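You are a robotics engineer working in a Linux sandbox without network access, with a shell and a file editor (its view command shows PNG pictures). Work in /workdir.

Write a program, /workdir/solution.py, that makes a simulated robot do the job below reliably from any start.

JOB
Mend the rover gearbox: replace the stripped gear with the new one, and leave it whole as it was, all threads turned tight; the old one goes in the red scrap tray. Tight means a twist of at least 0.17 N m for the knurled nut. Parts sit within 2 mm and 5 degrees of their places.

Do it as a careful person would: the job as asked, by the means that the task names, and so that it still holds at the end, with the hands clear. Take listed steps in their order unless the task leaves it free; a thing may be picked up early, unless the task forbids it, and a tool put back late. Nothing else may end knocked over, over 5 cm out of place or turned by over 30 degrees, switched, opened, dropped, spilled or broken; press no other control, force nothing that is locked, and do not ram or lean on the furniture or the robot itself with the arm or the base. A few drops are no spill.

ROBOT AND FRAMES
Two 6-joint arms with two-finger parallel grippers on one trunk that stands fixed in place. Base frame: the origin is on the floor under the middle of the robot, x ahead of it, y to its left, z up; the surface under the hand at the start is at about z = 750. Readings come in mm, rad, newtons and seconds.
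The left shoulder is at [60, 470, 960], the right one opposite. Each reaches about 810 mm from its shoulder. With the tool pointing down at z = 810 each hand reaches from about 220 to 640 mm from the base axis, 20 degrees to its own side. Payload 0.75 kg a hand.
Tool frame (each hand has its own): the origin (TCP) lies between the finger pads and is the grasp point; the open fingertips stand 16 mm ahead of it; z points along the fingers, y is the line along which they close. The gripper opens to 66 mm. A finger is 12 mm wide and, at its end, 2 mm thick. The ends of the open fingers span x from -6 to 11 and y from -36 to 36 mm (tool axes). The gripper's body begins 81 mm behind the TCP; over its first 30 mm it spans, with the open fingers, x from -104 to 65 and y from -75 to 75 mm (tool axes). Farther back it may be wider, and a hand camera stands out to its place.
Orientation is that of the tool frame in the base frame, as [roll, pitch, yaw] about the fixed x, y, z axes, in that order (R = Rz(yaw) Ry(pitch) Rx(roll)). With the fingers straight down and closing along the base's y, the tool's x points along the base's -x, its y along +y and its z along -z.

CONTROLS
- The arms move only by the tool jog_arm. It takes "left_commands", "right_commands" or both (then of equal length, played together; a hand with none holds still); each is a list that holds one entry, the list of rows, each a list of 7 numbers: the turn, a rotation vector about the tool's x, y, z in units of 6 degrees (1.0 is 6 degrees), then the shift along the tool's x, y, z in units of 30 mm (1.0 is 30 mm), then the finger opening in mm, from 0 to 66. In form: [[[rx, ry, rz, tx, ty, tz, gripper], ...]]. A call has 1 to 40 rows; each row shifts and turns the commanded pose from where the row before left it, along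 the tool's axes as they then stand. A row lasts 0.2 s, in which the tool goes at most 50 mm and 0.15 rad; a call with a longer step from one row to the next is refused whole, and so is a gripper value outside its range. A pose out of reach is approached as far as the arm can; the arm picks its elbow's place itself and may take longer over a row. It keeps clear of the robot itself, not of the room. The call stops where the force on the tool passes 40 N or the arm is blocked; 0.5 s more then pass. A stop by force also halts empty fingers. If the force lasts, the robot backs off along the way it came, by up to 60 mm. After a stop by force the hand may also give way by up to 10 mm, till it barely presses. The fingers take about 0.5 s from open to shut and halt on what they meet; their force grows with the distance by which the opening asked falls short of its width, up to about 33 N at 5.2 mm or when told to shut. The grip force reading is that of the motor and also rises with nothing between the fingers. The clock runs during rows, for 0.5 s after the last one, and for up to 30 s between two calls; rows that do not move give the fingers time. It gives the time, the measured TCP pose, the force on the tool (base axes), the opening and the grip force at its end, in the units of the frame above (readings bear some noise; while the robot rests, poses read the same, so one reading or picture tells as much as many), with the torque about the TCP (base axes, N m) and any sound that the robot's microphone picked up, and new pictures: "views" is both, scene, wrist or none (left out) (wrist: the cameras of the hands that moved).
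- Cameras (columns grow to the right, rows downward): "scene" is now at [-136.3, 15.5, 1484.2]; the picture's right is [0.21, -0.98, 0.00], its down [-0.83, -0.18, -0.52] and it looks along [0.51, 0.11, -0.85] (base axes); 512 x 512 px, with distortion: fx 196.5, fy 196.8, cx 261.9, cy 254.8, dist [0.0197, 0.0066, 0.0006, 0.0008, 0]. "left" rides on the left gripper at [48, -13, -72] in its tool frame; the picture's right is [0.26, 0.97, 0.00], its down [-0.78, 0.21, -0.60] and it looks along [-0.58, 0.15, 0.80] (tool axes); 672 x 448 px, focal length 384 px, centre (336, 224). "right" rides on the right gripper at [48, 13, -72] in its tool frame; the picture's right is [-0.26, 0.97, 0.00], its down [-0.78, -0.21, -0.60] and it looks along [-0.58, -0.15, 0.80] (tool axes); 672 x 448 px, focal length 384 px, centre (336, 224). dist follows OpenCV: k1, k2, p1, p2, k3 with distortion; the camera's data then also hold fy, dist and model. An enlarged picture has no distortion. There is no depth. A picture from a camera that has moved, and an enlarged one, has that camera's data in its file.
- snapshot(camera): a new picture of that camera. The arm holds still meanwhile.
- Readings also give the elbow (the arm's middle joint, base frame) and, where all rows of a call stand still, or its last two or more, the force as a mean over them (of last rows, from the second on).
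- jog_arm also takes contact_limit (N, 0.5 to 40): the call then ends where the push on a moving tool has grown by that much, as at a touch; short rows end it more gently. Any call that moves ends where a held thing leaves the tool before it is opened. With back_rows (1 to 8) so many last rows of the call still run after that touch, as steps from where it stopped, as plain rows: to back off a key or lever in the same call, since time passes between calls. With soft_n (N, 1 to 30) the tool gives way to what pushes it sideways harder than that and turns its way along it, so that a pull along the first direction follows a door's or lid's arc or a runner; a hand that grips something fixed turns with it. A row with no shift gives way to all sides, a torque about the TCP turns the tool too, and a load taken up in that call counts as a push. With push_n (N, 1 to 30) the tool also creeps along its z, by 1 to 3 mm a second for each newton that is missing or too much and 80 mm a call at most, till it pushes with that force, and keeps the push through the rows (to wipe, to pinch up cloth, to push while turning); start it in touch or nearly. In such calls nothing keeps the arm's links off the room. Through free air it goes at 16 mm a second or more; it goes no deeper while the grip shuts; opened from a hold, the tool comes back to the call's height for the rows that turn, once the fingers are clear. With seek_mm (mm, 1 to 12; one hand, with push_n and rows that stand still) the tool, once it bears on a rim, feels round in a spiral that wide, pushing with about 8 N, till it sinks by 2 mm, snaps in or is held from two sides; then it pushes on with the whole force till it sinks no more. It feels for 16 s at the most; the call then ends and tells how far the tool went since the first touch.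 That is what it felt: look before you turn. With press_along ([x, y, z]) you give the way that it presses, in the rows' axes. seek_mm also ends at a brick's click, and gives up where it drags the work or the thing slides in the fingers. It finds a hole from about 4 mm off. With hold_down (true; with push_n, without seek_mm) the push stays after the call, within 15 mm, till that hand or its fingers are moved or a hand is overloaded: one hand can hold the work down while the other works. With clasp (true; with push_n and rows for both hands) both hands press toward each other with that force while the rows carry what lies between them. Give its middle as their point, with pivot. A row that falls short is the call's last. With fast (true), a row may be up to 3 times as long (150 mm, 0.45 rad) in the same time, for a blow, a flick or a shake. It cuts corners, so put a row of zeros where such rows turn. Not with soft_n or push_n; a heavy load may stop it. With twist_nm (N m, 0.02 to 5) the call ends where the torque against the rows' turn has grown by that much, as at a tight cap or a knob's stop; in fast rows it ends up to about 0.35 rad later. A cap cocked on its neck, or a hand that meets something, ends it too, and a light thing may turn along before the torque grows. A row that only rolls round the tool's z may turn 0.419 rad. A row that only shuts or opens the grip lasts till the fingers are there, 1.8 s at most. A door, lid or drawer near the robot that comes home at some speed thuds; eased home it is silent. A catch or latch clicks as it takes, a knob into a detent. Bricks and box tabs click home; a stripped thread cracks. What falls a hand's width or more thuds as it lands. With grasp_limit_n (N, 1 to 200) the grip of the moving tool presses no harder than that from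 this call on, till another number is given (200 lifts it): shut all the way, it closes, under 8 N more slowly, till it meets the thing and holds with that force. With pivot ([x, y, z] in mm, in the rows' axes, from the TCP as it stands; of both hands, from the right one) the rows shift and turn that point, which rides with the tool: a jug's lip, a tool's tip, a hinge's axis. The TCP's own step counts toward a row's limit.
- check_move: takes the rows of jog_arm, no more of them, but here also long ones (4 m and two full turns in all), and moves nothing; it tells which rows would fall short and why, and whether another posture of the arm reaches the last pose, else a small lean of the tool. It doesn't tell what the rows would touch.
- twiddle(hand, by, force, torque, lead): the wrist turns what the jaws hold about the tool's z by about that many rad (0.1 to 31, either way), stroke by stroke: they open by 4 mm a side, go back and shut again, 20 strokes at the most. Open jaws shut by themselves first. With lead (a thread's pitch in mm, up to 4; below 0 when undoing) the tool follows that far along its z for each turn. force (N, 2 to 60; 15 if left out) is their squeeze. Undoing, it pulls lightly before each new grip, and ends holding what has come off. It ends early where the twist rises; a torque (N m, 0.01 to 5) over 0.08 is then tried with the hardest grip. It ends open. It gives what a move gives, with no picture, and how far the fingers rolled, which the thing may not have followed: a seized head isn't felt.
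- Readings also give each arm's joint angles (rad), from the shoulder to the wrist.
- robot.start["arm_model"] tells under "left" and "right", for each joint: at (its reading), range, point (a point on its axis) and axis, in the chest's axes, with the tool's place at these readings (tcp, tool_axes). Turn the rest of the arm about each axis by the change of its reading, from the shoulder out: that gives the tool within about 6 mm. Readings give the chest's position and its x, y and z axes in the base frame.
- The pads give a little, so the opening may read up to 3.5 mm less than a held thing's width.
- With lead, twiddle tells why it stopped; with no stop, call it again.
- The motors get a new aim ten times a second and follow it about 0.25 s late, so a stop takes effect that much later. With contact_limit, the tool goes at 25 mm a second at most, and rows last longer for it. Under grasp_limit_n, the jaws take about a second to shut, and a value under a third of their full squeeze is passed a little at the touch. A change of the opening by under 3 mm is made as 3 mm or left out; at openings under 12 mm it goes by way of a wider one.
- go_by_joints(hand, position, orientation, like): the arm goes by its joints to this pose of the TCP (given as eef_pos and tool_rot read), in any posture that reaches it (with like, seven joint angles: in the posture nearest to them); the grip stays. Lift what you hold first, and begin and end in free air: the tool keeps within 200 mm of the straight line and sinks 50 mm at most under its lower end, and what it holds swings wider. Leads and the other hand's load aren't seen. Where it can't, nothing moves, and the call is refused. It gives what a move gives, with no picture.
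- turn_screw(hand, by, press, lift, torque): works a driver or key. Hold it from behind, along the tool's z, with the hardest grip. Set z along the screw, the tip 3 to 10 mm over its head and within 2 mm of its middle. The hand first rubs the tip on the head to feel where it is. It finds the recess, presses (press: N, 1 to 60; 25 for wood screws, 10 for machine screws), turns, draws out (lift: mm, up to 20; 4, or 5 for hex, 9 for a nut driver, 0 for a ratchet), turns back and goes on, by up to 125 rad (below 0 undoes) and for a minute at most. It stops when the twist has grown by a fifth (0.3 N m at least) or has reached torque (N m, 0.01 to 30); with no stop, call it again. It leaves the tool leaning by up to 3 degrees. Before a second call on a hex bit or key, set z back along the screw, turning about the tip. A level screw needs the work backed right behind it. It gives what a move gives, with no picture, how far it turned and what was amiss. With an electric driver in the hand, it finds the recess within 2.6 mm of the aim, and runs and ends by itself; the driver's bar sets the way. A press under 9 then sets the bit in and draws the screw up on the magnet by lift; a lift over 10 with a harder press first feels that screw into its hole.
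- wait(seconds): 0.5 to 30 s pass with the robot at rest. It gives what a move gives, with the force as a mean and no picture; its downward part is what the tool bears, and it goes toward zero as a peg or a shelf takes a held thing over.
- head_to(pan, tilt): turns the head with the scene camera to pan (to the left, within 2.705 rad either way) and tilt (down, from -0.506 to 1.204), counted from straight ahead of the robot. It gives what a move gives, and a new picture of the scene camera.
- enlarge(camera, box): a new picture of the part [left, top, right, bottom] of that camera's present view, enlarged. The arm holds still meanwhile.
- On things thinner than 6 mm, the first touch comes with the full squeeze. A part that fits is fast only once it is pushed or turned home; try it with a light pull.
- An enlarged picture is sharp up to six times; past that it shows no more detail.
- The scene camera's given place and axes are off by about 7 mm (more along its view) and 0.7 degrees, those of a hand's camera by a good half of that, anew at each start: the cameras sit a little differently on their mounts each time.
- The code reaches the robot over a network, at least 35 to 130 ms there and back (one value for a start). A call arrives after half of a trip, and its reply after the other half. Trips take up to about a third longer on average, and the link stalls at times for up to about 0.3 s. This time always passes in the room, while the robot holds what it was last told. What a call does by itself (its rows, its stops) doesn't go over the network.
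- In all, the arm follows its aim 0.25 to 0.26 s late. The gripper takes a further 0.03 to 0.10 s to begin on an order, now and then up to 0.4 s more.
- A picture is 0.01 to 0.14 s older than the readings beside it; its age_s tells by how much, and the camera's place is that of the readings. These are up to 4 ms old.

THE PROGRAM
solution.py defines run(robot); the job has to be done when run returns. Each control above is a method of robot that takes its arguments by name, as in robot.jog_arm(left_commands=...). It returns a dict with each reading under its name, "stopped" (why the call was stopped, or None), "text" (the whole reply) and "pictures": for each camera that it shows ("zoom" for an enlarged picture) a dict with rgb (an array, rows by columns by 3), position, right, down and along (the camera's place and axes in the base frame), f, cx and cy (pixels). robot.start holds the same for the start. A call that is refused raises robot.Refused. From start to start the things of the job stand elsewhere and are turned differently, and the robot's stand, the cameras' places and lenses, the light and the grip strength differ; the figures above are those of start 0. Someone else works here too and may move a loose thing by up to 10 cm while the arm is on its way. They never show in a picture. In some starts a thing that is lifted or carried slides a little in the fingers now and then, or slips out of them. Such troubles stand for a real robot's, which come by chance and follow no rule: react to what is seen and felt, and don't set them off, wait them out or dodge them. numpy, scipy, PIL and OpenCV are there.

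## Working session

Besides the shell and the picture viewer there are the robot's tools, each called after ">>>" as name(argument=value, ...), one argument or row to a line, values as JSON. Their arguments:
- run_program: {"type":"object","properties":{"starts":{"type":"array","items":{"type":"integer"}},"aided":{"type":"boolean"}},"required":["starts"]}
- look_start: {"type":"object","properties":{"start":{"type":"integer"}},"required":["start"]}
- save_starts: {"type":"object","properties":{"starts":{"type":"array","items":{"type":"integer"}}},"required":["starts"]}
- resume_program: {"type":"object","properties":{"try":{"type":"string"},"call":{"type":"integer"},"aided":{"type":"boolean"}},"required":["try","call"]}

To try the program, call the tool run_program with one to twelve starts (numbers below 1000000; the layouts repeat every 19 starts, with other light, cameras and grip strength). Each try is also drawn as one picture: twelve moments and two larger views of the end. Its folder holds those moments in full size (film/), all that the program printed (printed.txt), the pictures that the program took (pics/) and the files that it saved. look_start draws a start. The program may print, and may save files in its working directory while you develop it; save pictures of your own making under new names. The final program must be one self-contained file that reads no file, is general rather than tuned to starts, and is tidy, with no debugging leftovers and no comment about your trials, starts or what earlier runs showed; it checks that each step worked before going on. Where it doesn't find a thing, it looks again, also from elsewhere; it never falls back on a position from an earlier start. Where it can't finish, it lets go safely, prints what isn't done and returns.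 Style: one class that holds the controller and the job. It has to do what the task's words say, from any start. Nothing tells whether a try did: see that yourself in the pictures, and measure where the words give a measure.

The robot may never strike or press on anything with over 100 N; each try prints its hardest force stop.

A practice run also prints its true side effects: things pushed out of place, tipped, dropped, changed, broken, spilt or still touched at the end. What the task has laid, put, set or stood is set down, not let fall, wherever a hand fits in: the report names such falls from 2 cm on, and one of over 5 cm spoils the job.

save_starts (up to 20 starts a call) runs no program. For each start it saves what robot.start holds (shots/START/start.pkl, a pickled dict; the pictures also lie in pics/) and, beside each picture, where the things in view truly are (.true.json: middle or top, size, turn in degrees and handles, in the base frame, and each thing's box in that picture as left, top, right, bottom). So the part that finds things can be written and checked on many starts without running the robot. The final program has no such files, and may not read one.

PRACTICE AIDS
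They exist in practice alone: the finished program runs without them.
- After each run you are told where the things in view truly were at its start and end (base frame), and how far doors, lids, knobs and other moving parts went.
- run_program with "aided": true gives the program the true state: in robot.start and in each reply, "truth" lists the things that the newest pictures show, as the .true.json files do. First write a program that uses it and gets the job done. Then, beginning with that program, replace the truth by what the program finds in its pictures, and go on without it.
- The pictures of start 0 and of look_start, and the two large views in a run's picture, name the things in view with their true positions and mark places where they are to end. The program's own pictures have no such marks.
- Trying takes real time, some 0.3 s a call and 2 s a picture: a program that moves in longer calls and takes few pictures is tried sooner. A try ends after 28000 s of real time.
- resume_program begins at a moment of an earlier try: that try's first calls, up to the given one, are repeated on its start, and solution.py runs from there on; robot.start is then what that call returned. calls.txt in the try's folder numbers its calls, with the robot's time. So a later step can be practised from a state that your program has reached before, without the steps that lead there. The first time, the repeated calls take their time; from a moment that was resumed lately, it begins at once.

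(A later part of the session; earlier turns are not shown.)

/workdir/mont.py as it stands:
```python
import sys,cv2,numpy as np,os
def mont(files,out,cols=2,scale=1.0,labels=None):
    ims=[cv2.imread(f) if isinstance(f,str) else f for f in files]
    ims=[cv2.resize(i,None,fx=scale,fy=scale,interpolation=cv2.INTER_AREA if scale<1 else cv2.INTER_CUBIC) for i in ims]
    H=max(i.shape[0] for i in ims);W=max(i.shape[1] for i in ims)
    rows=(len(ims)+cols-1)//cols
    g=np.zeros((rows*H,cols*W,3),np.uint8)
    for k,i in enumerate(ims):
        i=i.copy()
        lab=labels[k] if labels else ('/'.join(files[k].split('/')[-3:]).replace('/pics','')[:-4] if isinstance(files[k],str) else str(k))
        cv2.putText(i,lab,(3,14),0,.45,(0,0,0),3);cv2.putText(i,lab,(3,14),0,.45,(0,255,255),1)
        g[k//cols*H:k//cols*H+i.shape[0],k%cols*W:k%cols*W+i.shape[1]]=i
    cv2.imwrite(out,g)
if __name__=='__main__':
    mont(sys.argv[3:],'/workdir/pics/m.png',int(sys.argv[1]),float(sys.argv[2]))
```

>>> run_program(
  starts=[19,20,21,22,23,24,25,26,27,28],
  aided=true,
)

```text
start 19: the program ran to its end; ended at 6 s after 5 calls; force stops 0; side effects: none; picture: runs/009_start19/film.png
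truly, at the start (base frame, mm): double gear middle [420.0, 110.0, 827.0], turned -90.0 degrees; new gear middle [372.0, -147.0, 767.0], turned -156.0 degrees; gearbox cover middle [420.0, 95.0, 844.0], turned -90.0 degrees; knurled nut middle [420.0, 167.0, 856.0], turned -90.0 degrees; knurled nut middle [420.0, 23.0, 856.0], turned -90.0 degrees; stripped gear middle [422.0, 75.0, 844.0], turned -90.0 degrees; red scrap tray top [300.0, -9.0, 754.0], turned 9.0 degrees; scrap tray middle [300.0, -9.0, 765.0], turned 9.0 degrees; red jumper lead middle [461.0, 297.0, 752.0]; leaflet middle [656.0, 168.0, 883.0], turned -92.0 degrees
truly, at the end (base frame, mm): double gear middle [420.0, 110.0, 827.0], turned -90.0 degrees; new gear middle [372.0, -147.0, 767.0], turned -156.0 degrees; gearbox cover middle [420.0, 95.0, 844.0], turned -90.0 degrees; knurled nut middle [420.0, 167.0, 856.0], turned -90.0 degrees; knurled nut middle [420.0, 23.0, 856.0], turned -90.0 degrees; stripped gear middle [422.0, 75.0, 844.0], turned -90.0 degrees; red scrap tray top [300.0, -9.0, 754.0], turned 9.0 degrees; black jumper lead middle [405.0, 540.0, 752.0]; red jumper lead middle [461.0, 297.0, 752.0]

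start 20: the program ran to its end; ended at 6 s after 5 calls; force stops 0; side effects: none; picture: runs/009_start20/film.png
truly, at the start (base frame, mm): double gear middle [370.0, 60.0, 827.0], turned -90.0 degrees; new gear middle [222.0, -113.0, 767.0], turned -33.0 degrees; gearbox cover middle [370.0, 45.0, 844.0], turned -90.0 degrees; knurled nut middle [370.0, 117.0, 856.0], turned -90.0 degrees; knurled nut middle [370.0, -27.0, 856.0], turned -90.0 degrees; stripped gear middle [372.0, 25.0, 844.0], turned -90.0 degrees; red scrap tray top [354.0, -150.0, 754.0], turned -86.0 degrees; scrap tray middle [354.0, -150.0, 765.0], turned -86.0 degrees; red jumper lead middle [411.0, 246.0, 752.0]; leaflet middle [603.0, 142.0, 883.0], turned -89.0 degrees; black jumper lead middle [355.0, 490.0, 752.0]
truly, at the end (base frame, mm): double gear middle [370.0, 60.0, 827.0], turned -90.0 degrees; new gear middle [222.0, -113.0, 767.0], turned -33.0 degrees; gearbox cover middle [370.0, 45.0, 844.0], turned -90.0 degrees; knurled nut middle [370.0, 117.0, 856.0], turned -90.0 degrees; knurled nut middle [370.0, -27.0, 856.0], turned -90.0 degrees; stripped gear middle [372.0, 25.0, 844.0], turned -90.0 degrees; red scrap tray top [354.0, -150.0, 754.0], turned -86.0 degrees; black jumper lead middle [355.0, 490.0, 752.0]; red jumper lead middle [411.0, 246.0, 752.0]; scrap tray middle [354.0, -150.0, 765.0], turned -86.0 degrees

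start 21: the program ran to its end; ended at 7 s after 5 calls; force stops 0; side effects: none; picture: runs/009_start21/film.png
truly, at the start (base frame, mm): double gear middle [470.0, 60.0, 827.0], turned -90.0 degrees; new gear middle [385.0, 124.0, 767.0], turned -119.0 degrees; gearbox cover middle [470.0, 45.0, 844.0], turned -90.0 degrees; knurled nut middle [470.0, 117.0, 856.0], turned -90.0 degrees; knurled nut middle [470.0, -27.0, 856.0], turned -90.0 degrees; stripped gear middle [472.0, 25.0, 844.0], turned -90.0 degrees; red scrap tray top [410.0, -140.0, 754.0], turned -122.0 degrees; red jumper lead middle [511.0, 247.0, 752.0]; scrap tray middle [410.0, -140.0, 765.0], turned -122.0 degrees; leaflet middle [671.0, -16.0, 883.0], turned -92.0 degrees
truly, at the end (base frame, mm): double gear middle [470.0, 60.0, 827.0], turned -90.0 degrees; new gear middle [385.0, 124.0, 767.0], turned -119.0 degrees; gearbox cover middle [470.0, 45.0, 844.0], turned -90.0 degrees; knurled nut middle [470.0, 117.0, 856.0], turned -90.0 degrees; knurled nut middle [470.0, -27.0, 856.0], turned -90.0 degrees; stripped gear middle [472.0, 25.0, 844.0], turned -90.0 degrees; red scrap tray top [410.0, -140.0, 754.0], turned -122.0 degrees; black jumper lead middle [455.0, 490.0, 752.0]; scrap tray middle [410.0, -140.0, 765.0], turned -122.0 degrees; red jumper lead middle [511.0, 247.0, 752.0]

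start 22: the program ran to its end; ended at 7 s after 5 calls; force stops 0; side effects: none; picture: runs/009_start22/film.png
truly, at the start (base frame, mm): double gear middle [420.0, 110.0, 827.0], turned -90.0 degrees; new gear middle [329.0, 107.0, 767.0], turned -88.0 degrees; gearbox cover middle [420.0, 95.0, 844.0], turned -90.0 degrees; knurled nut middle [420.0, 167.0, 856.0], turned -90.0 degrees; knurled nut middle [420.0, 23.0, 856.0], turned -90.0 degrees; stripped gear middle [422.0, 75.0, 844.0], turned -90.0 degrees; red scrap tray top [458.0, -130.0, 754.0], turned -173.0 degrees; scrap tray middle [458.0, -130.0, 765.0], turned -173.0 degrees; red jumper lead middle [461.0, 296.0, 752.0]; leaflet middle [665.0, 102.0, 883.0], turned -93.0 degrees; black jumper lead middle [405.0, 540.0, 752.0]
truly, at the end (base frame, mm): double gear middle [420.0, 110.0, 827.0], turned -90.0 degrees; new gear middle [329.0, 107.0, 767.0], turned -88.0 degrees; gearbox cover middle [420.0, 95.0, 844.0], turned -90.0 degrees; knurled nut middle [420.0, 167.0, 856.0], turned -90.0 degrees; knurled nut middle [420.0, 23.0, 856.0], turned -90.0 degrees; stripped gear middle [422.0, 75.0, 844.0], turned -90.0 degrees; red scrap tray top [458.0, -130.0, 754.0], turned -173.0 degrees; black jumper lead middle [405.0, 540.0, 752.0]; red jumper lead middle [461.0, 296.0, 752.0]; scrap tray middle [458.0, -130.0, 765.0], turned -173.0 degrees

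start 23: the program ran to its end; ended at 6 s after 5 calls; force stops 0; side effects: none; picture: runs/009_start23/film.png
truly, at the start (base frame, mm): double gear middle [370.0, 60.0, 827.0], turned -90.0 degrees; new gear middle [281.0, 15.0, 767.0], turned -133.0 degrees; gearbox cover middle [370.0, 45.0, 844.0], turned -90.0 degrees; knurled nut middle [370.0, 117.0, 856.0], turned -90.0 degrees; knurled nut middle [370.0, -27.0, 856.0], turned -90.0 degrees; stripped gear middle [372.0, 25.0, 844.0], turned -90.0 degrees; red scrap tray top [339.0, -131.0, 754.0], turned -117.0 degrees; scrap tray middle [339.0, -131.0, 765.0], turned -117.0 degrees; red jumper lead middle [411.0, 247.0, 752.0]; leaflet middle [595.0, 129.0, 883.0], turned -88.0 degrees; black jumper lead middle [355.0, 490.0, 752.0]
truly, at the end (base frame, mm): double gear middle [370.0, 60.0, 827.0], turned -90.0 degrees; new gear middle [281.0, 15.0, 767.0], turned -133.0 degrees; gearbox cover middle [370.0, 45.0, 844.0], turned -90.0 degrees; knurled nut middle [370.0, 117.0, 856.0], turned -90.0 degrees; knurled nut middle [370.0, -27.0, 856.0], turned -90.0 degrees; stripped gear middle [372.0, 25.0, 844.0], turned -90.0 degrees; red scrap tray top [339.0, -131.0, 754.0], turned -117.0 degrees; black jumper lead middle [355.0, 490.0, 752.0]; red jumper lead middle [411.0, 247.0, 752.0]; scrap tray middle [339.0, -131.0, 765.0], turned -117.0 degrees

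start 24: the program ran to its end; ended at 6 s after 5 calls; force stops 0; side effects: none; picture: runs/009_start24/film.png
truly, at the start (base frame, mm): new gear middle [296.0, 89.0, 767.0], turned 129.0 degrees; gearbox cover middle [370.0, 45.0, 844.0], turned -90.0 degrees; knurled nut middle [370.0, 117.0, 856.0], turned -90.0 degrees; knurled nut middle [370.0, -27.0, 856.0], turned -90.0 degrees; stripped gear middle [372.0, 25.0, 844.0], turned -90.0 degrees; red scrap tray top [266.0, -95.0, 754.0], turned -103.0 degrees; scrap tray middle [266.0, -95.0, 765.0], turned -103.0 degrees; red jumper lead middle [411.0, 246.0, 752.0]; leaflet middle [622.0, 11.0, 883.0], turned -92.0 degrees; black jumper lead middle [355.0, 490.0, 752.0]
truly, at the end (base frame, mm): double gear middle [370.0, 60.0, 827.0], turned -90.0 degrees; new gear middle [296.0, 89.0, 767.0], turned 129.0 degrees; gearbox cover middle [370.0, 45.0, 844.0], turned -90.0 degrees; knurled nut middle [370.0, 117.0, 856.0], turned -90.0 degrees; knurled nut middle [370.0, -27.0, 856.0], turned -90.0 degrees; stripped gear middle [372.0, 25.0, 844.0], turned -90.0 degrees; red scrap tray top [266.0, -95.0, 754.0], turned -103.0 degrees; black jumper lead middle [355.0, 490.0, 752.0]; red jumper lead middle [411.0, 246.0, 752.0]; scrap tray middle [266.0, -95.0, 765.0], turned -103.0 degrees

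start 25: the program ran to its end; ended at 6 s after 5 calls; force stops 0; side effects: none; picture: runs/009_start25/film.png
truly, at the start (base frame, mm): double gear middle [420.0, 110.0, 827.0], turned -90.0 degrees; new gear middle [486.0, 166.0, 767.0], turned -156.0 degrees; gearbox cover middle [420.0, 95.0, 844.0], turned -90.0 degrees; knurled nut middle [420.0, 167.0, 856.0], turned -90.0 degrees; knurled nut middle [420.0, 23.0, 856.0], turned -90.0 degrees; stripped gear middle [422.0, 75.0, 844.0], turned -90.0 degrees; red scrap tray top [392.0, -80.0, 754.0], turned -27.0 degrees; red jumper lead middle [461.0, 297.0, 752.0]; scrap tray middle [392.0, -80.0, 765.0], turned -27.0 degrees; leaflet middle [664.0, 65.0, 883.0], turned -91.0 degrees; black jumper lead middle [405.0, 540.0, 752.0]
truly, at the end (base frame, mm): double gear middle [420.0, 110.0, 827.0], turned -90.0 degrees; new gear middle [486.0, 166.0, 767.0], turned -156.0 degrees; gearbox cover middle [420.0, 95.0, 844.0], turned -90.0 degrees; knurled nut middle [420.0, 167.0, 856.0], turned -90.0 degrees; knurled nut middle [420.0, 23.0, 856.0], turned -90.0 degrees; stripped gear middle [422.0, 75.0, 844.0], turned -90.0 degrees; red scrap tray top [392.0, -80.0, 754.0], turned -27.0 degrees; black jumper lead middle [405.0, 540.0, 752.0]; red jumper lead middle [461.0, 297.0, 752.0]; scrap tray middle [392.0, -80.0, 765.0], turned -27.0 degrees

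start 26: the program ran to its end; ended at 6 s after 5 calls; force stops 0; side effects: none; picture: runs/009_start26/film.png
truly, at the start (base frame, mm): double gear middle [470.0, 110.0, 827.0], turned -90.0 degrees; new gear middle [346.0, 155.0, 767.0], turned -98.0 degrees; gearbox cover middle [470.0, 95.0, 844.0], turned -90.0 degrees; knurled nut middle [470.0, 167.0, 856.0], turned -90.0 degrees; knurled nut middle [470.0, 23.0, 856.0], turned -90.0 degrees; stripped gear middle [472.0, 75.0, 844.0], turned -90.0 degrees; red scrap tray top [395.0, -70.0, 754.0], turned 12.0 degrees; scrap tray middle [395.0, -70.0, 765.0], turned 12.0 degrees; red jumper lead middle [511.0, 296.0, 752.0]
truly, at the end (base frame, mm): double gear middle [470.0, 110.0, 827.0], turned -90.0 degrees; new gear middle [346.0, 155.0, 767.0], turned -98.0 degrees; gearbox cover middle [470.0, 95.0, 844.0], turned -90.0 degrees; knurled nut middle [470.0, 167.0, 856.0], turned -90.0 degrees; knurled nut middle [470.0, 23.0, 856.0], turned -90.0 degrees; stripped gear middle [472.0, 75.0, 844.0], turned -90.0 degrees; red scrap tray top [395.0, -70.0, 754.0], turned 12.0 degrees; black jumper lead middle [455.0, 540.0, 752.0]; red jumper lead middle [511.0, 296.0, 752.0]; scrap tray middle [395.0, -70.0, 765.0], turned 12.0 degrees

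start 27: the program ran to its end; ended at 6 s after 5 calls; force stops 0; side effects: none; picture: runs/009_start27/film.png
truly, at the start (base frame, mm): new gear middle [261.0, 12.0, 767.0], turned 133.0 degrees; gearbox cover middle [370.0, 45.0, 844.0], turned -90.0 degrees; knurled nut middle [370.0, 117.0, 856.0], turned -90.0 degrees; knurled nut middle [370.0, -27.0, 856.0], turned -90.0 degrees; stripped gear middle [372.0, 25.0, 844.0], turned -90.0 degrees; red scrap tray top [405.0, -158.0, 754.0], turned -120.0 degrees; scrap tray middle [405.0, -158.0, 765.0], turned -120.0 degrees; red jumper lead middle [411.0, 246.0, 752.0]; leaflet middle [613.0, 43.0, 883.0], turned -89.0 degrees
truly, at the end (base frame, mm): double gear middle [370.0, 60.0, 827.0], turned -90.0 degrees; new gear middle [261.0, 12.0, 767.0], turned 133.0 degrees; gearbox cover middle [370.0, 45.0, 844.0], turned -90.0 degrees; knurled nut middle [370.0, 117.0, 856.0], turned -90.0 degrees; knurled nut middle [370.0, -27.0, 856.0], turned -90.0 degrees; stripped gear middle [372.0, 25.0, 844.0], turned -90.0 degrees; red scrap tray top [405.0, -158.0, 754.0], turned -120.0 degrees; black jumper lead middle [355.0, 490.0, 752.0]; red jumper lead middle [411.0, 246.0, 752.0]; scrap tray middle [405.0, -158.0, 765.0], turned -120.0 degrees

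start 28: the program ran to its end; ended at 7 s after 5 calls; force stops 0; side effects: none; picture: runs/009_start28/film.png
truly, at the start (base frame, mm): double gear middle [470.0, 210.0, 827.0], turned -90.0 degrees; new gear middle [357.0, 139.0, 767.0], turned -179.0 degrees; gearbox cover middle [470.0, 195.0, 844.0], turned -90.0 degrees; knurled nut middle [470.0, 267.0, 856.0], turned -90.0 degrees; knurled nut middle [470.0, 123.0, 856.0], turned -90.0 degrees; stripped gear middle [472.0, 175.0, 844.0], turned -90.0 degrees; red scrap tray top [470.0, -7.0, 754.0], turned -108.0 degrees; scrap tray middle [470.0, -7.0, 765.0], turned -108.0 degrees
truly, at the end (base frame, mm): double gear middle [470.0, 210.0, 827.0], turned -90.0 degrees; new gear middle [357.0, 139.0, 767.0], turned -179.0 degrees; gearbox cover middle [470.0, 195.0, 844.0], turned -90.0 degrees; knurled nut middle [470.0, 267.0, 856.0], turned -90.0 degrees; knurled nut middle [470.0, 123.0, 856.0], turned -90.0 degrees; stripped gear middle [472.0, 175.0, 844.0], turned -90.0 degrees; red scrap tray top [470.0, -7.0, 754.0], turned -108.0 degrees; red jumper lead middle [511.0, 396.0, 752.0]; black jumper lead middle [455.0, 640.0, 752.0]
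```

```bash
ls /workdir/runs
```

```text
002_start1
003_start0
004_start0
005_start1
005_start4
005_start8
006_start0
006_start11
006_start5
007_start0
008_start0
009_start19
009_start20
009_start21
009_start22
009_start23
009_start24
009_start25
009_start26
009_start27
009_start28
```

>>> run_program(
  starts=[29,30,31,32,33,34,35,36,37],
  aided=true,
)

```text
start 29: the program ran to its end; ended at 6 s after 5 calls; force stops 0; side effects: none; picture: runs/010_start29/film.png
truly, at the start (base frame, mm): double gear middle [470.0, 60.0, 827.0], turned -90.0 degrees; new gear middle [324.0, 51.0, 767.0], turned -65.0 degrees; gearbox cover middle [470.0, 45.0, 844.0], turned -90.0 degrees; knurled nut middle [470.0, 117.0, 856.0], turned -90.0 degrees; knurled nut middle [470.0, -27.0, 856.0], turned -90.0 degrees; stripped gear middle [472.0, 25.0, 844.0], turned -90.0 degrees; red scrap tray top [364.0, -172.0, 754.0], turned 45.0 degrees; scrap tray middle [364.0, -172.0, 765.0], turned 45.0 degrees; red jumper lead middle [511.0, 247.0, 752.0]
truly, at the end (base frame, mm): double gear middle [470.0, 60.0, 827.0], turned -90.0 degrees; new gear middle [324.0, 51.0, 767.0], turned -65.0 degrees; gearbox cover middle [470.0, 45.0, 844.0], turned -90.0 degrees; knurled nut middle [470.0, 117.0, 856.0], turned -90.0 degrees; knurled nut middle [470.0, -27.0, 856.0], turned -90.0 degrees; stripped gear middle [472.0, 25.0, 844.0], turned -90.0 degrees; red scrap tray top [364.0, -172.0, 754.0], turned 45.0 degrees; black jumper lead middle [455.0, 490.0, 752.0]; scrap tray middle [364.0, -172.0, 765.0], turned 45.0 degrees; red jumper lead middle [511.0, 247.0, 752.0]

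start 30: the program ran to its end; ended at 6 s after 5 calls; force stops 0; side effects: none; picture: runs/010_start30/film.png
truly, at the start (base frame, mm): double gear middle [420.0, 110.0, 827.0], turned -90.0 degrees; new gear middle [329.0, 54.0, 767.0], turned -94.0 degrees; gearbox cover middle [420.0, 95.0, 844.0], turned -90.0 degrees; knurled nut middle [420.0, 167.0, 856.0], turned -90.0 degrees; knurled nut middle [420.0, 23.0, 856.0], turned -90.0 degrees; stripped gear middle [422.0, 75.0, 844.0], turned -90.0 degrees; red scrap tray top [457.0, -97.0, 754.0], turned -90.0 degrees; scrap tray middle [457.0, -97.0, 765.0], turned -90.0 degrees; red jumper lead middle [461.0, 297.0, 752.0]; leaflet middle [631.0, 125.0, 883.0], turned -89.0 degrees
truly, at the end (base frame, mm): double gear middle [420.0, 110.0, 827.0], turned -90.0 degrees; new gear middle [329.0, 54.0, 767.0], turned -94.0 degrees; gearbox cover middle [420.0, 95.0, 844.0], turned -90.0 degrees; knurled nut middle [420.0, 167.0, 856.0], turned -90.0 degrees; knurled nut middle [420.0, 23.0, 856.0], turned -90.0 degrees; stripped gear middle [422.0, 75.0, 844.0], turned -90.0 degrees; red scrap tray top [457.0, -97.0, 754.0], turned -90.0 degrees; black jumper lead middle [405.0, 540.0, 752.0]; red jumper lead middle [461.0, 297.0, 752.0]; scrap tray middle [457.0, -97.0, 765.0], turned -90.0 degrees

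start 31: the program ran to its end; ended at 6 s after 5 calls; force stops 0; side effects: none; picture: runs/010_start31/film.png
truly, at the start (base frame, mm): double gear middle [420.0, 60.0, 827.0], turned -90.0 degrees; new gear middle [378.0, 190.0, 767.0], turned -101.0 degrees; gearbox cover middle [420.0, 45.0, 844.0], turned -90.0 degrees; knurled nut middle [420.0, 117.0, 856.0], turned -90.0 degrees; knurled nut middle [420.0, -27.0, 856.0], turned -90.0 degrees; stripped gear middle [422.0, 25.0, 844.0], turned -90.0 degrees; red scrap tray top [405.0, -168.0, 754.0], turned -58.0 degrees; scrap tray middle [405.0, -168.0, 765.0], turned -58.0 degrees; red jumper lead middle [461.0, 246.0, 752.0]; leaflet middle [637.0, -17.0, 883.0], turned -85.0 degrees; black jumper lead middle [405.0, 490.0, 752.0]
truly, at the end (base frame, mm): double gear middle [420.0, 60.0, 827.0], turned -90.0 degrees; new gear middle [378.0, 190.0, 767.0], turned -101.0 degrees; gearbox cover middle [420.0, 45.0, 844.0], turned -90.0 degrees; knurled nut middle [420.0, 117.0, 856.0], turned -90.0 degrees; knurled nut middle [420.0, -27.0, 856.0], turned -90.0 degrees; stripped gear middle [422.0, 25.0, 844.0], turned -90.0 degrees; red scrap tray top [405.0, -168.0, 754.0], turned -58.0 degrees; black jumper lead middle [405.0, 490.0, 752.0]; scrap tray middle [405.0, -168.0, 765.0], turned -58.0 degrees; red jumper lead middle [461.0, 246.0, 752.0]

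start 32: the program ran to its end; ended at 6 s after 5 calls; force stops 0; side effects: none; picture: runs/010_start32/film.png
truly, at the start (base frame, mm): double gear middle [420.0, 110.0, 827.0], turned -90.0 degrees; new gear middle [298.0, 51.0, 767.0], turned -118.0 degrees; gearbox cover middle [420.0, 95.0, 844.0], turned -90.0 degrees; knurled nut middle [420.0, 167.0, 856.0], turned -90.0 degrees; knurled nut middle [420.0, 23.0, 856.0], turned -90.0 degrees; stripped gear middle [422.0, 75.0, 844.0], turned -90.0 degrees; red scrap tray top [365.0, -110.0, 754.0], turned 132.0 degrees; scrap tray middle [365.0, -110.0, 765.0], turned 132.0 degrees; leaflet middle [620.0, 20.0, 883.0], turned -91.0 degrees; red jumper lead middle [461.0, 297.0, 752.0]
truly, at the end (base frame, mm): double gear middle [420.0, 110.0, 827.0], turned -90.0 degrees; new gear middle [298.0, 51.0, 767.0], turned -118.0 degrees; gearbox cover middle [420.0, 95.0, 844.0], turned -90.0 degrees; knurled nut middle [420.0, 167.0, 856.0], turned -90.0 degrees; knurled nut middle [420.0, 23.0, 856.0], turned -90.0 degrees; stripped gear middle [422.0, 75.0, 844.0], turned -90.0 degrees; red scrap tray top [365.0, -110.0, 754.0], turned 132.0 degrees; black jumper lead middle [405.0, 540.0, 752.0]; red jumper lead middle [461.0, 297.0, 752.0]; scrap tray middle [365.0, -110.0, 765.0], turned 132.0 degrees

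start 33: the program ran to its end; ended at 7 s after 5 calls; force stops 0; side effects: none; picture: runs/010_start33/film.png
truly, at the start (base frame, mm): double gear middle [420.0, 110.0, 827.0], turned -90.0 degrees; new gear middle [342.0, 138.0, 767.0], turned -127.0 degrees; gearbox cover middle [420.0, 95.0, 844.0], turned -90.0 degrees; knurled nut middle [420.0, 167.0, 856.0], turned -90.0 degrees; knurled nut middle [420.0, 23.0, 856.0], turned -90.0 degrees; stripped gear middle [422.0, 75.0, 844.0], turned -90.0 degrees; red scrap tray top [361.0, -67.0, 754.0], turned 134.0 degrees; scrap tray middle [361.0, -67.0, 765.0], turned 134.0 degrees; red jumper lead middle [461.0, 297.0, 752.0]; leaflet middle [622.0, 77.0, 883.0], turned -93.0 degrees
truly, at the end (base frame, mm): double gear middle [420.0, 110.0, 827.0], turned -90.0 degrees; new gear middle [342.0, 138.0, 767.0], turned -127.0 degrees; gearbox cover middle [420.0, 95.0, 844.0], turned -90.0 degrees; knurled nut middle [420.0, 167.0, 856.0], turned -90.0 degrees; knurled nut middle [420.0, 23.0, 856.0], turned -90.0 degrees; stripped gear middle [422.0, 75.0, 844.0], turned -90.0 degrees; red scrap tray top [361.0, -67.0, 754.0], turned 134.0 degrees; black jumper lead middle [405.0, 540.0, 752.0]; red jumper lead middle [461.0, 297.0, 752.0]; scrap tray middle [361.0, -67.0, 765.0], turned 134.0 degrees

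start 34: the program ran to its end; ended at 7 s after 5 calls; force stops 0; side effects: none; picture: runs/010_start34/film.png
truly, at the start (base frame, mm): double gear middle [470.0, 110.0, 827.0], turned -90.0 degrees; new gear middle [391.0, 57.0, 767.0], turned 91.0 degrees; gearbox cover middle [470.0, 95.0, 844.0], turned -90.0 degrees; knurled nut middle [470.0, 167.0, 856.0], turned -90.0 degrees; knurled nut middle [470.0, 23.0, 856.0], turned -90.0 degrees; stripped gear middle [472.0, 75.0, 844.0], turned -90.0 degrees; red scrap tray top [391.0, -129.0, 754.0], turned -81.0 degrees; scrap tray middle [391.0, -129.0, 765.0], turned -81.0 degrees; red jumper lead middle [511.0, 296.0, 752.0]; leaflet middle [692.0, 132.0, 883.0], turned -81.0 degrees
truly, at the end (base frame, mm): double gear middle [470.0, 110.0, 827.0], turned -90.0 degrees; new gear middle [391.0, 57.0, 767.0], turned 91.0 degrees; gearbox cover middle [470.0, 95.0, 844.0], turned -90.0 degrees; knurled nut middle [470.0, 167.0, 856.0], turned -90.0 degrees; knurled nut middle [470.0, 23.0, 856.0], turned -90.0 degrees; stripped gear middle [472.0, 75.0, 844.0], turned -90.0 degrees; red scrap tray top [391.0, -129.0, 754.0], turned -81.0 degrees; black jumper lead middle [455.0, 540.0, 752.0]; red jumper lead middle [511.0, 296.0, 752.0]; scrap tray middle [391.0, -129.0, 765.0], turned -81.0 degrees

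start 35: the program ran to its end; ended at 7 s after 5 calls; force stops 0; side effects: none; picture: runs/010_start35/film.png
truly, at the start (base frame, mm): double gear middle [420.0, 110.0, 827.0], turned -90.0 degrees; new gear middle [308.0, 124.0, 767.0], turned -109.0 degrees; gearbox cover middle [420.0, 95.0, 844.0], turned -90.0 degrees; knurled nut middle [420.0, 167.0, 856.0], turned -90.0 degrees; knurled nut middle [420.0, 23.0, 856.0], turned -90.0 degrees; stripped gear middle [422.0, 75.0, 844.0], turned -90.0 degrees; red scrap tray top [372.0, -114.0, 754.0], turned -111.0 degrees; scrap tray middle [372.0, -114.0, 765.0], turned -111.0 degrees; leaflet middle [626.0, 86.0, 883.0], turned -88.0 degrees; red jumper lead middle [461.0, 297.0, 752.0]
truly, at the end (base frame, mm): double gear middle [420.0, 110.0, 827.0], turned -90.0 degrees; new gear middle [308.0, 124.0, 767.0], turned -109.0 degrees; gearbox cover middle [420.0, 95.0, 844.0], turned -90.0 degrees; knurled nut middle [420.0, 167.0, 856.0], turned -90.0 degrees; knurled nut middle [420.0, 23.0, 856.0], turned -90.0 degrees; stripped gear middle [422.0, 75.0, 844.0], turned -90.0 degrees; red scrap tray top [372.0, -114.0, 754.0], turned -111.0 degrees; black jumper lead middle [405.0, 540.0, 752.0]; red jumper lead middle [461.0, 297.0, 752.0]; scrap tray middle [372.0, -114.0, 765.0], turned -111.0 degrees

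start 36: the program ran to its end; ended at 6 s after 5 calls; force stops 0; side effects: none; picture: runs/010_start36/film.png
truly, at the start (base frame, mm): double gear middle [370.0, 10.0, 827.0], turned -90.0 degrees; new gear middle [231.0, 14.0, 767.0], turned 154.0 degrees; gearbox cover middle [370.0, -5.0, 844.0], turned -90.0 degrees; knurled nut middle [370.0, 67.0, 856.0], turned -90.0 degrees; knurled nut middle [370.0, -77.0, 856.0], turned -90.0 degrees; stripped gear middle [372.0, -25.0, 844.0], turned -90.0 degrees; red scrap tray top [361.0, -239.0, 754.0], turned -86.0 degrees; red jumper lead middle [411.0, 197.0, 752.0]; scrap tray middle [361.0, -239.0, 765.0], turned -86.0 degrees; leaflet middle [612.0, -30.0, 883.0], turned -91.0 degrees; black jumper lead middle [355.0, 440.0, 752.0]
truly, at the end (base frame, mm): double gear middle [370.0, 10.0, 827.0], turned -90.0 degrees; new gear middle [231.0, 14.0, 767.0], turned 154.0 degrees; gearbox cover middle [370.0, -5.0, 844.0], turned -90.0 degrees; knurled nut middle [370.0, 67.0, 856.0], turned -90.0 degrees; knurled nut middle [370.0, -77.0, 856.0], turned -90.0 degrees; stripped gear middle [372.0, -25.0, 844.0], turned -90.0 degrees; red scrap tray top [361.0, -239.0, 754.0], turned -86.0 degrees; black jumper lead middle [355.0, 440.0, 752.0]; scrap tray middle [361.0, -239.0, 765.0], turned -86.0 degrees; red jumper lead middle [411.0, 197.0, 752.0]

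start 37: the program ran to its end; ended at 6 s after 5 calls; force stops 0; side effects: none; picture: runs/010_start37/film.png
truly, at the start (base frame, mm): double gear middle [470.0, 60.0, 827.0], turned -90.0 degrees; new gear middle [373.0, -178.0, 767.0], turned 75.0 degrees; gearbox cover middle [470.0, 45.0, 844.0], turned -90.0 degrees; knurled nut middle [470.0, 117.0, 856.0], turned -90.0 degrees; knurled nut middle [470.0, -27.0, 856.0], turned -90.0 degrees; stripped gear middle [472.0, 25.0, 844.0], turned -90.0 degrees; red scrap tray top [497.0, -153.0, 754.0], turned -86.0 degrees; scrap tray middle [497.0, -153.0, 765.0], turned -86.0 degrees; red jumper lead middle [511.0, 247.0, 752.0]; leaflet middle [687.0, -26.0, 883.0], turned -92.0 degrees
truly, at the end (base frame, mm): double gear middle [470.0, 60.0, 827.0], turned -90.0 degrees; new gear middle [373.0, -178.0, 767.0], turned 75.0 degrees; gearbox cover middle [470.0, 45.0, 844.0], turned -90.0 degrees; knurled nut middle [470.0, 117.0, 856.0], turned -90.0 degrees; knurled nut middle [470.0, -27.0, 856.0], turned -90.0 degrees; stripped gear middle [472.0, 25.0, 844.0], turned -90.0 degrees; red scrap tray top [497.0, -153.0, 754.0], turned -86.0 degrees; black jumper lead middle [455.0, 490.0, 752.0]; red jumper lead middle [511.0, 247.0, 752.0]; scrap tray middle [497.0, -153.0, 765.0], turned -86.0 degrees
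```

```bash
cd /workdir; cat > dev/d1.py <<'EOF'
import pickle,glob,sys
sys.path[:0]=['/workdir']
from mont import mont
D={int(f.split('start')[1].split('/')[0]):pickle.load(open(f,'rb')) for f in sorted(glob.glob('/workdir/runs/0[01][90]_start*/log.pkl'))}
def truth(s,name,key='start'):
    T=D[s][key]['truth'];T=T['things'] if isinstance(T,dict) else T
    return [t for t in T if t['name']==name]
if __name__=='__main__':
    mont([D[s]['wide']['pictures']['zoom']['rgb'][:,:,::-1].copy() for s in D],'pics/m.png',5,.78,[str(s) for s in D])
EOF
python3 dev/d1.py
```

```text
(no output)
```

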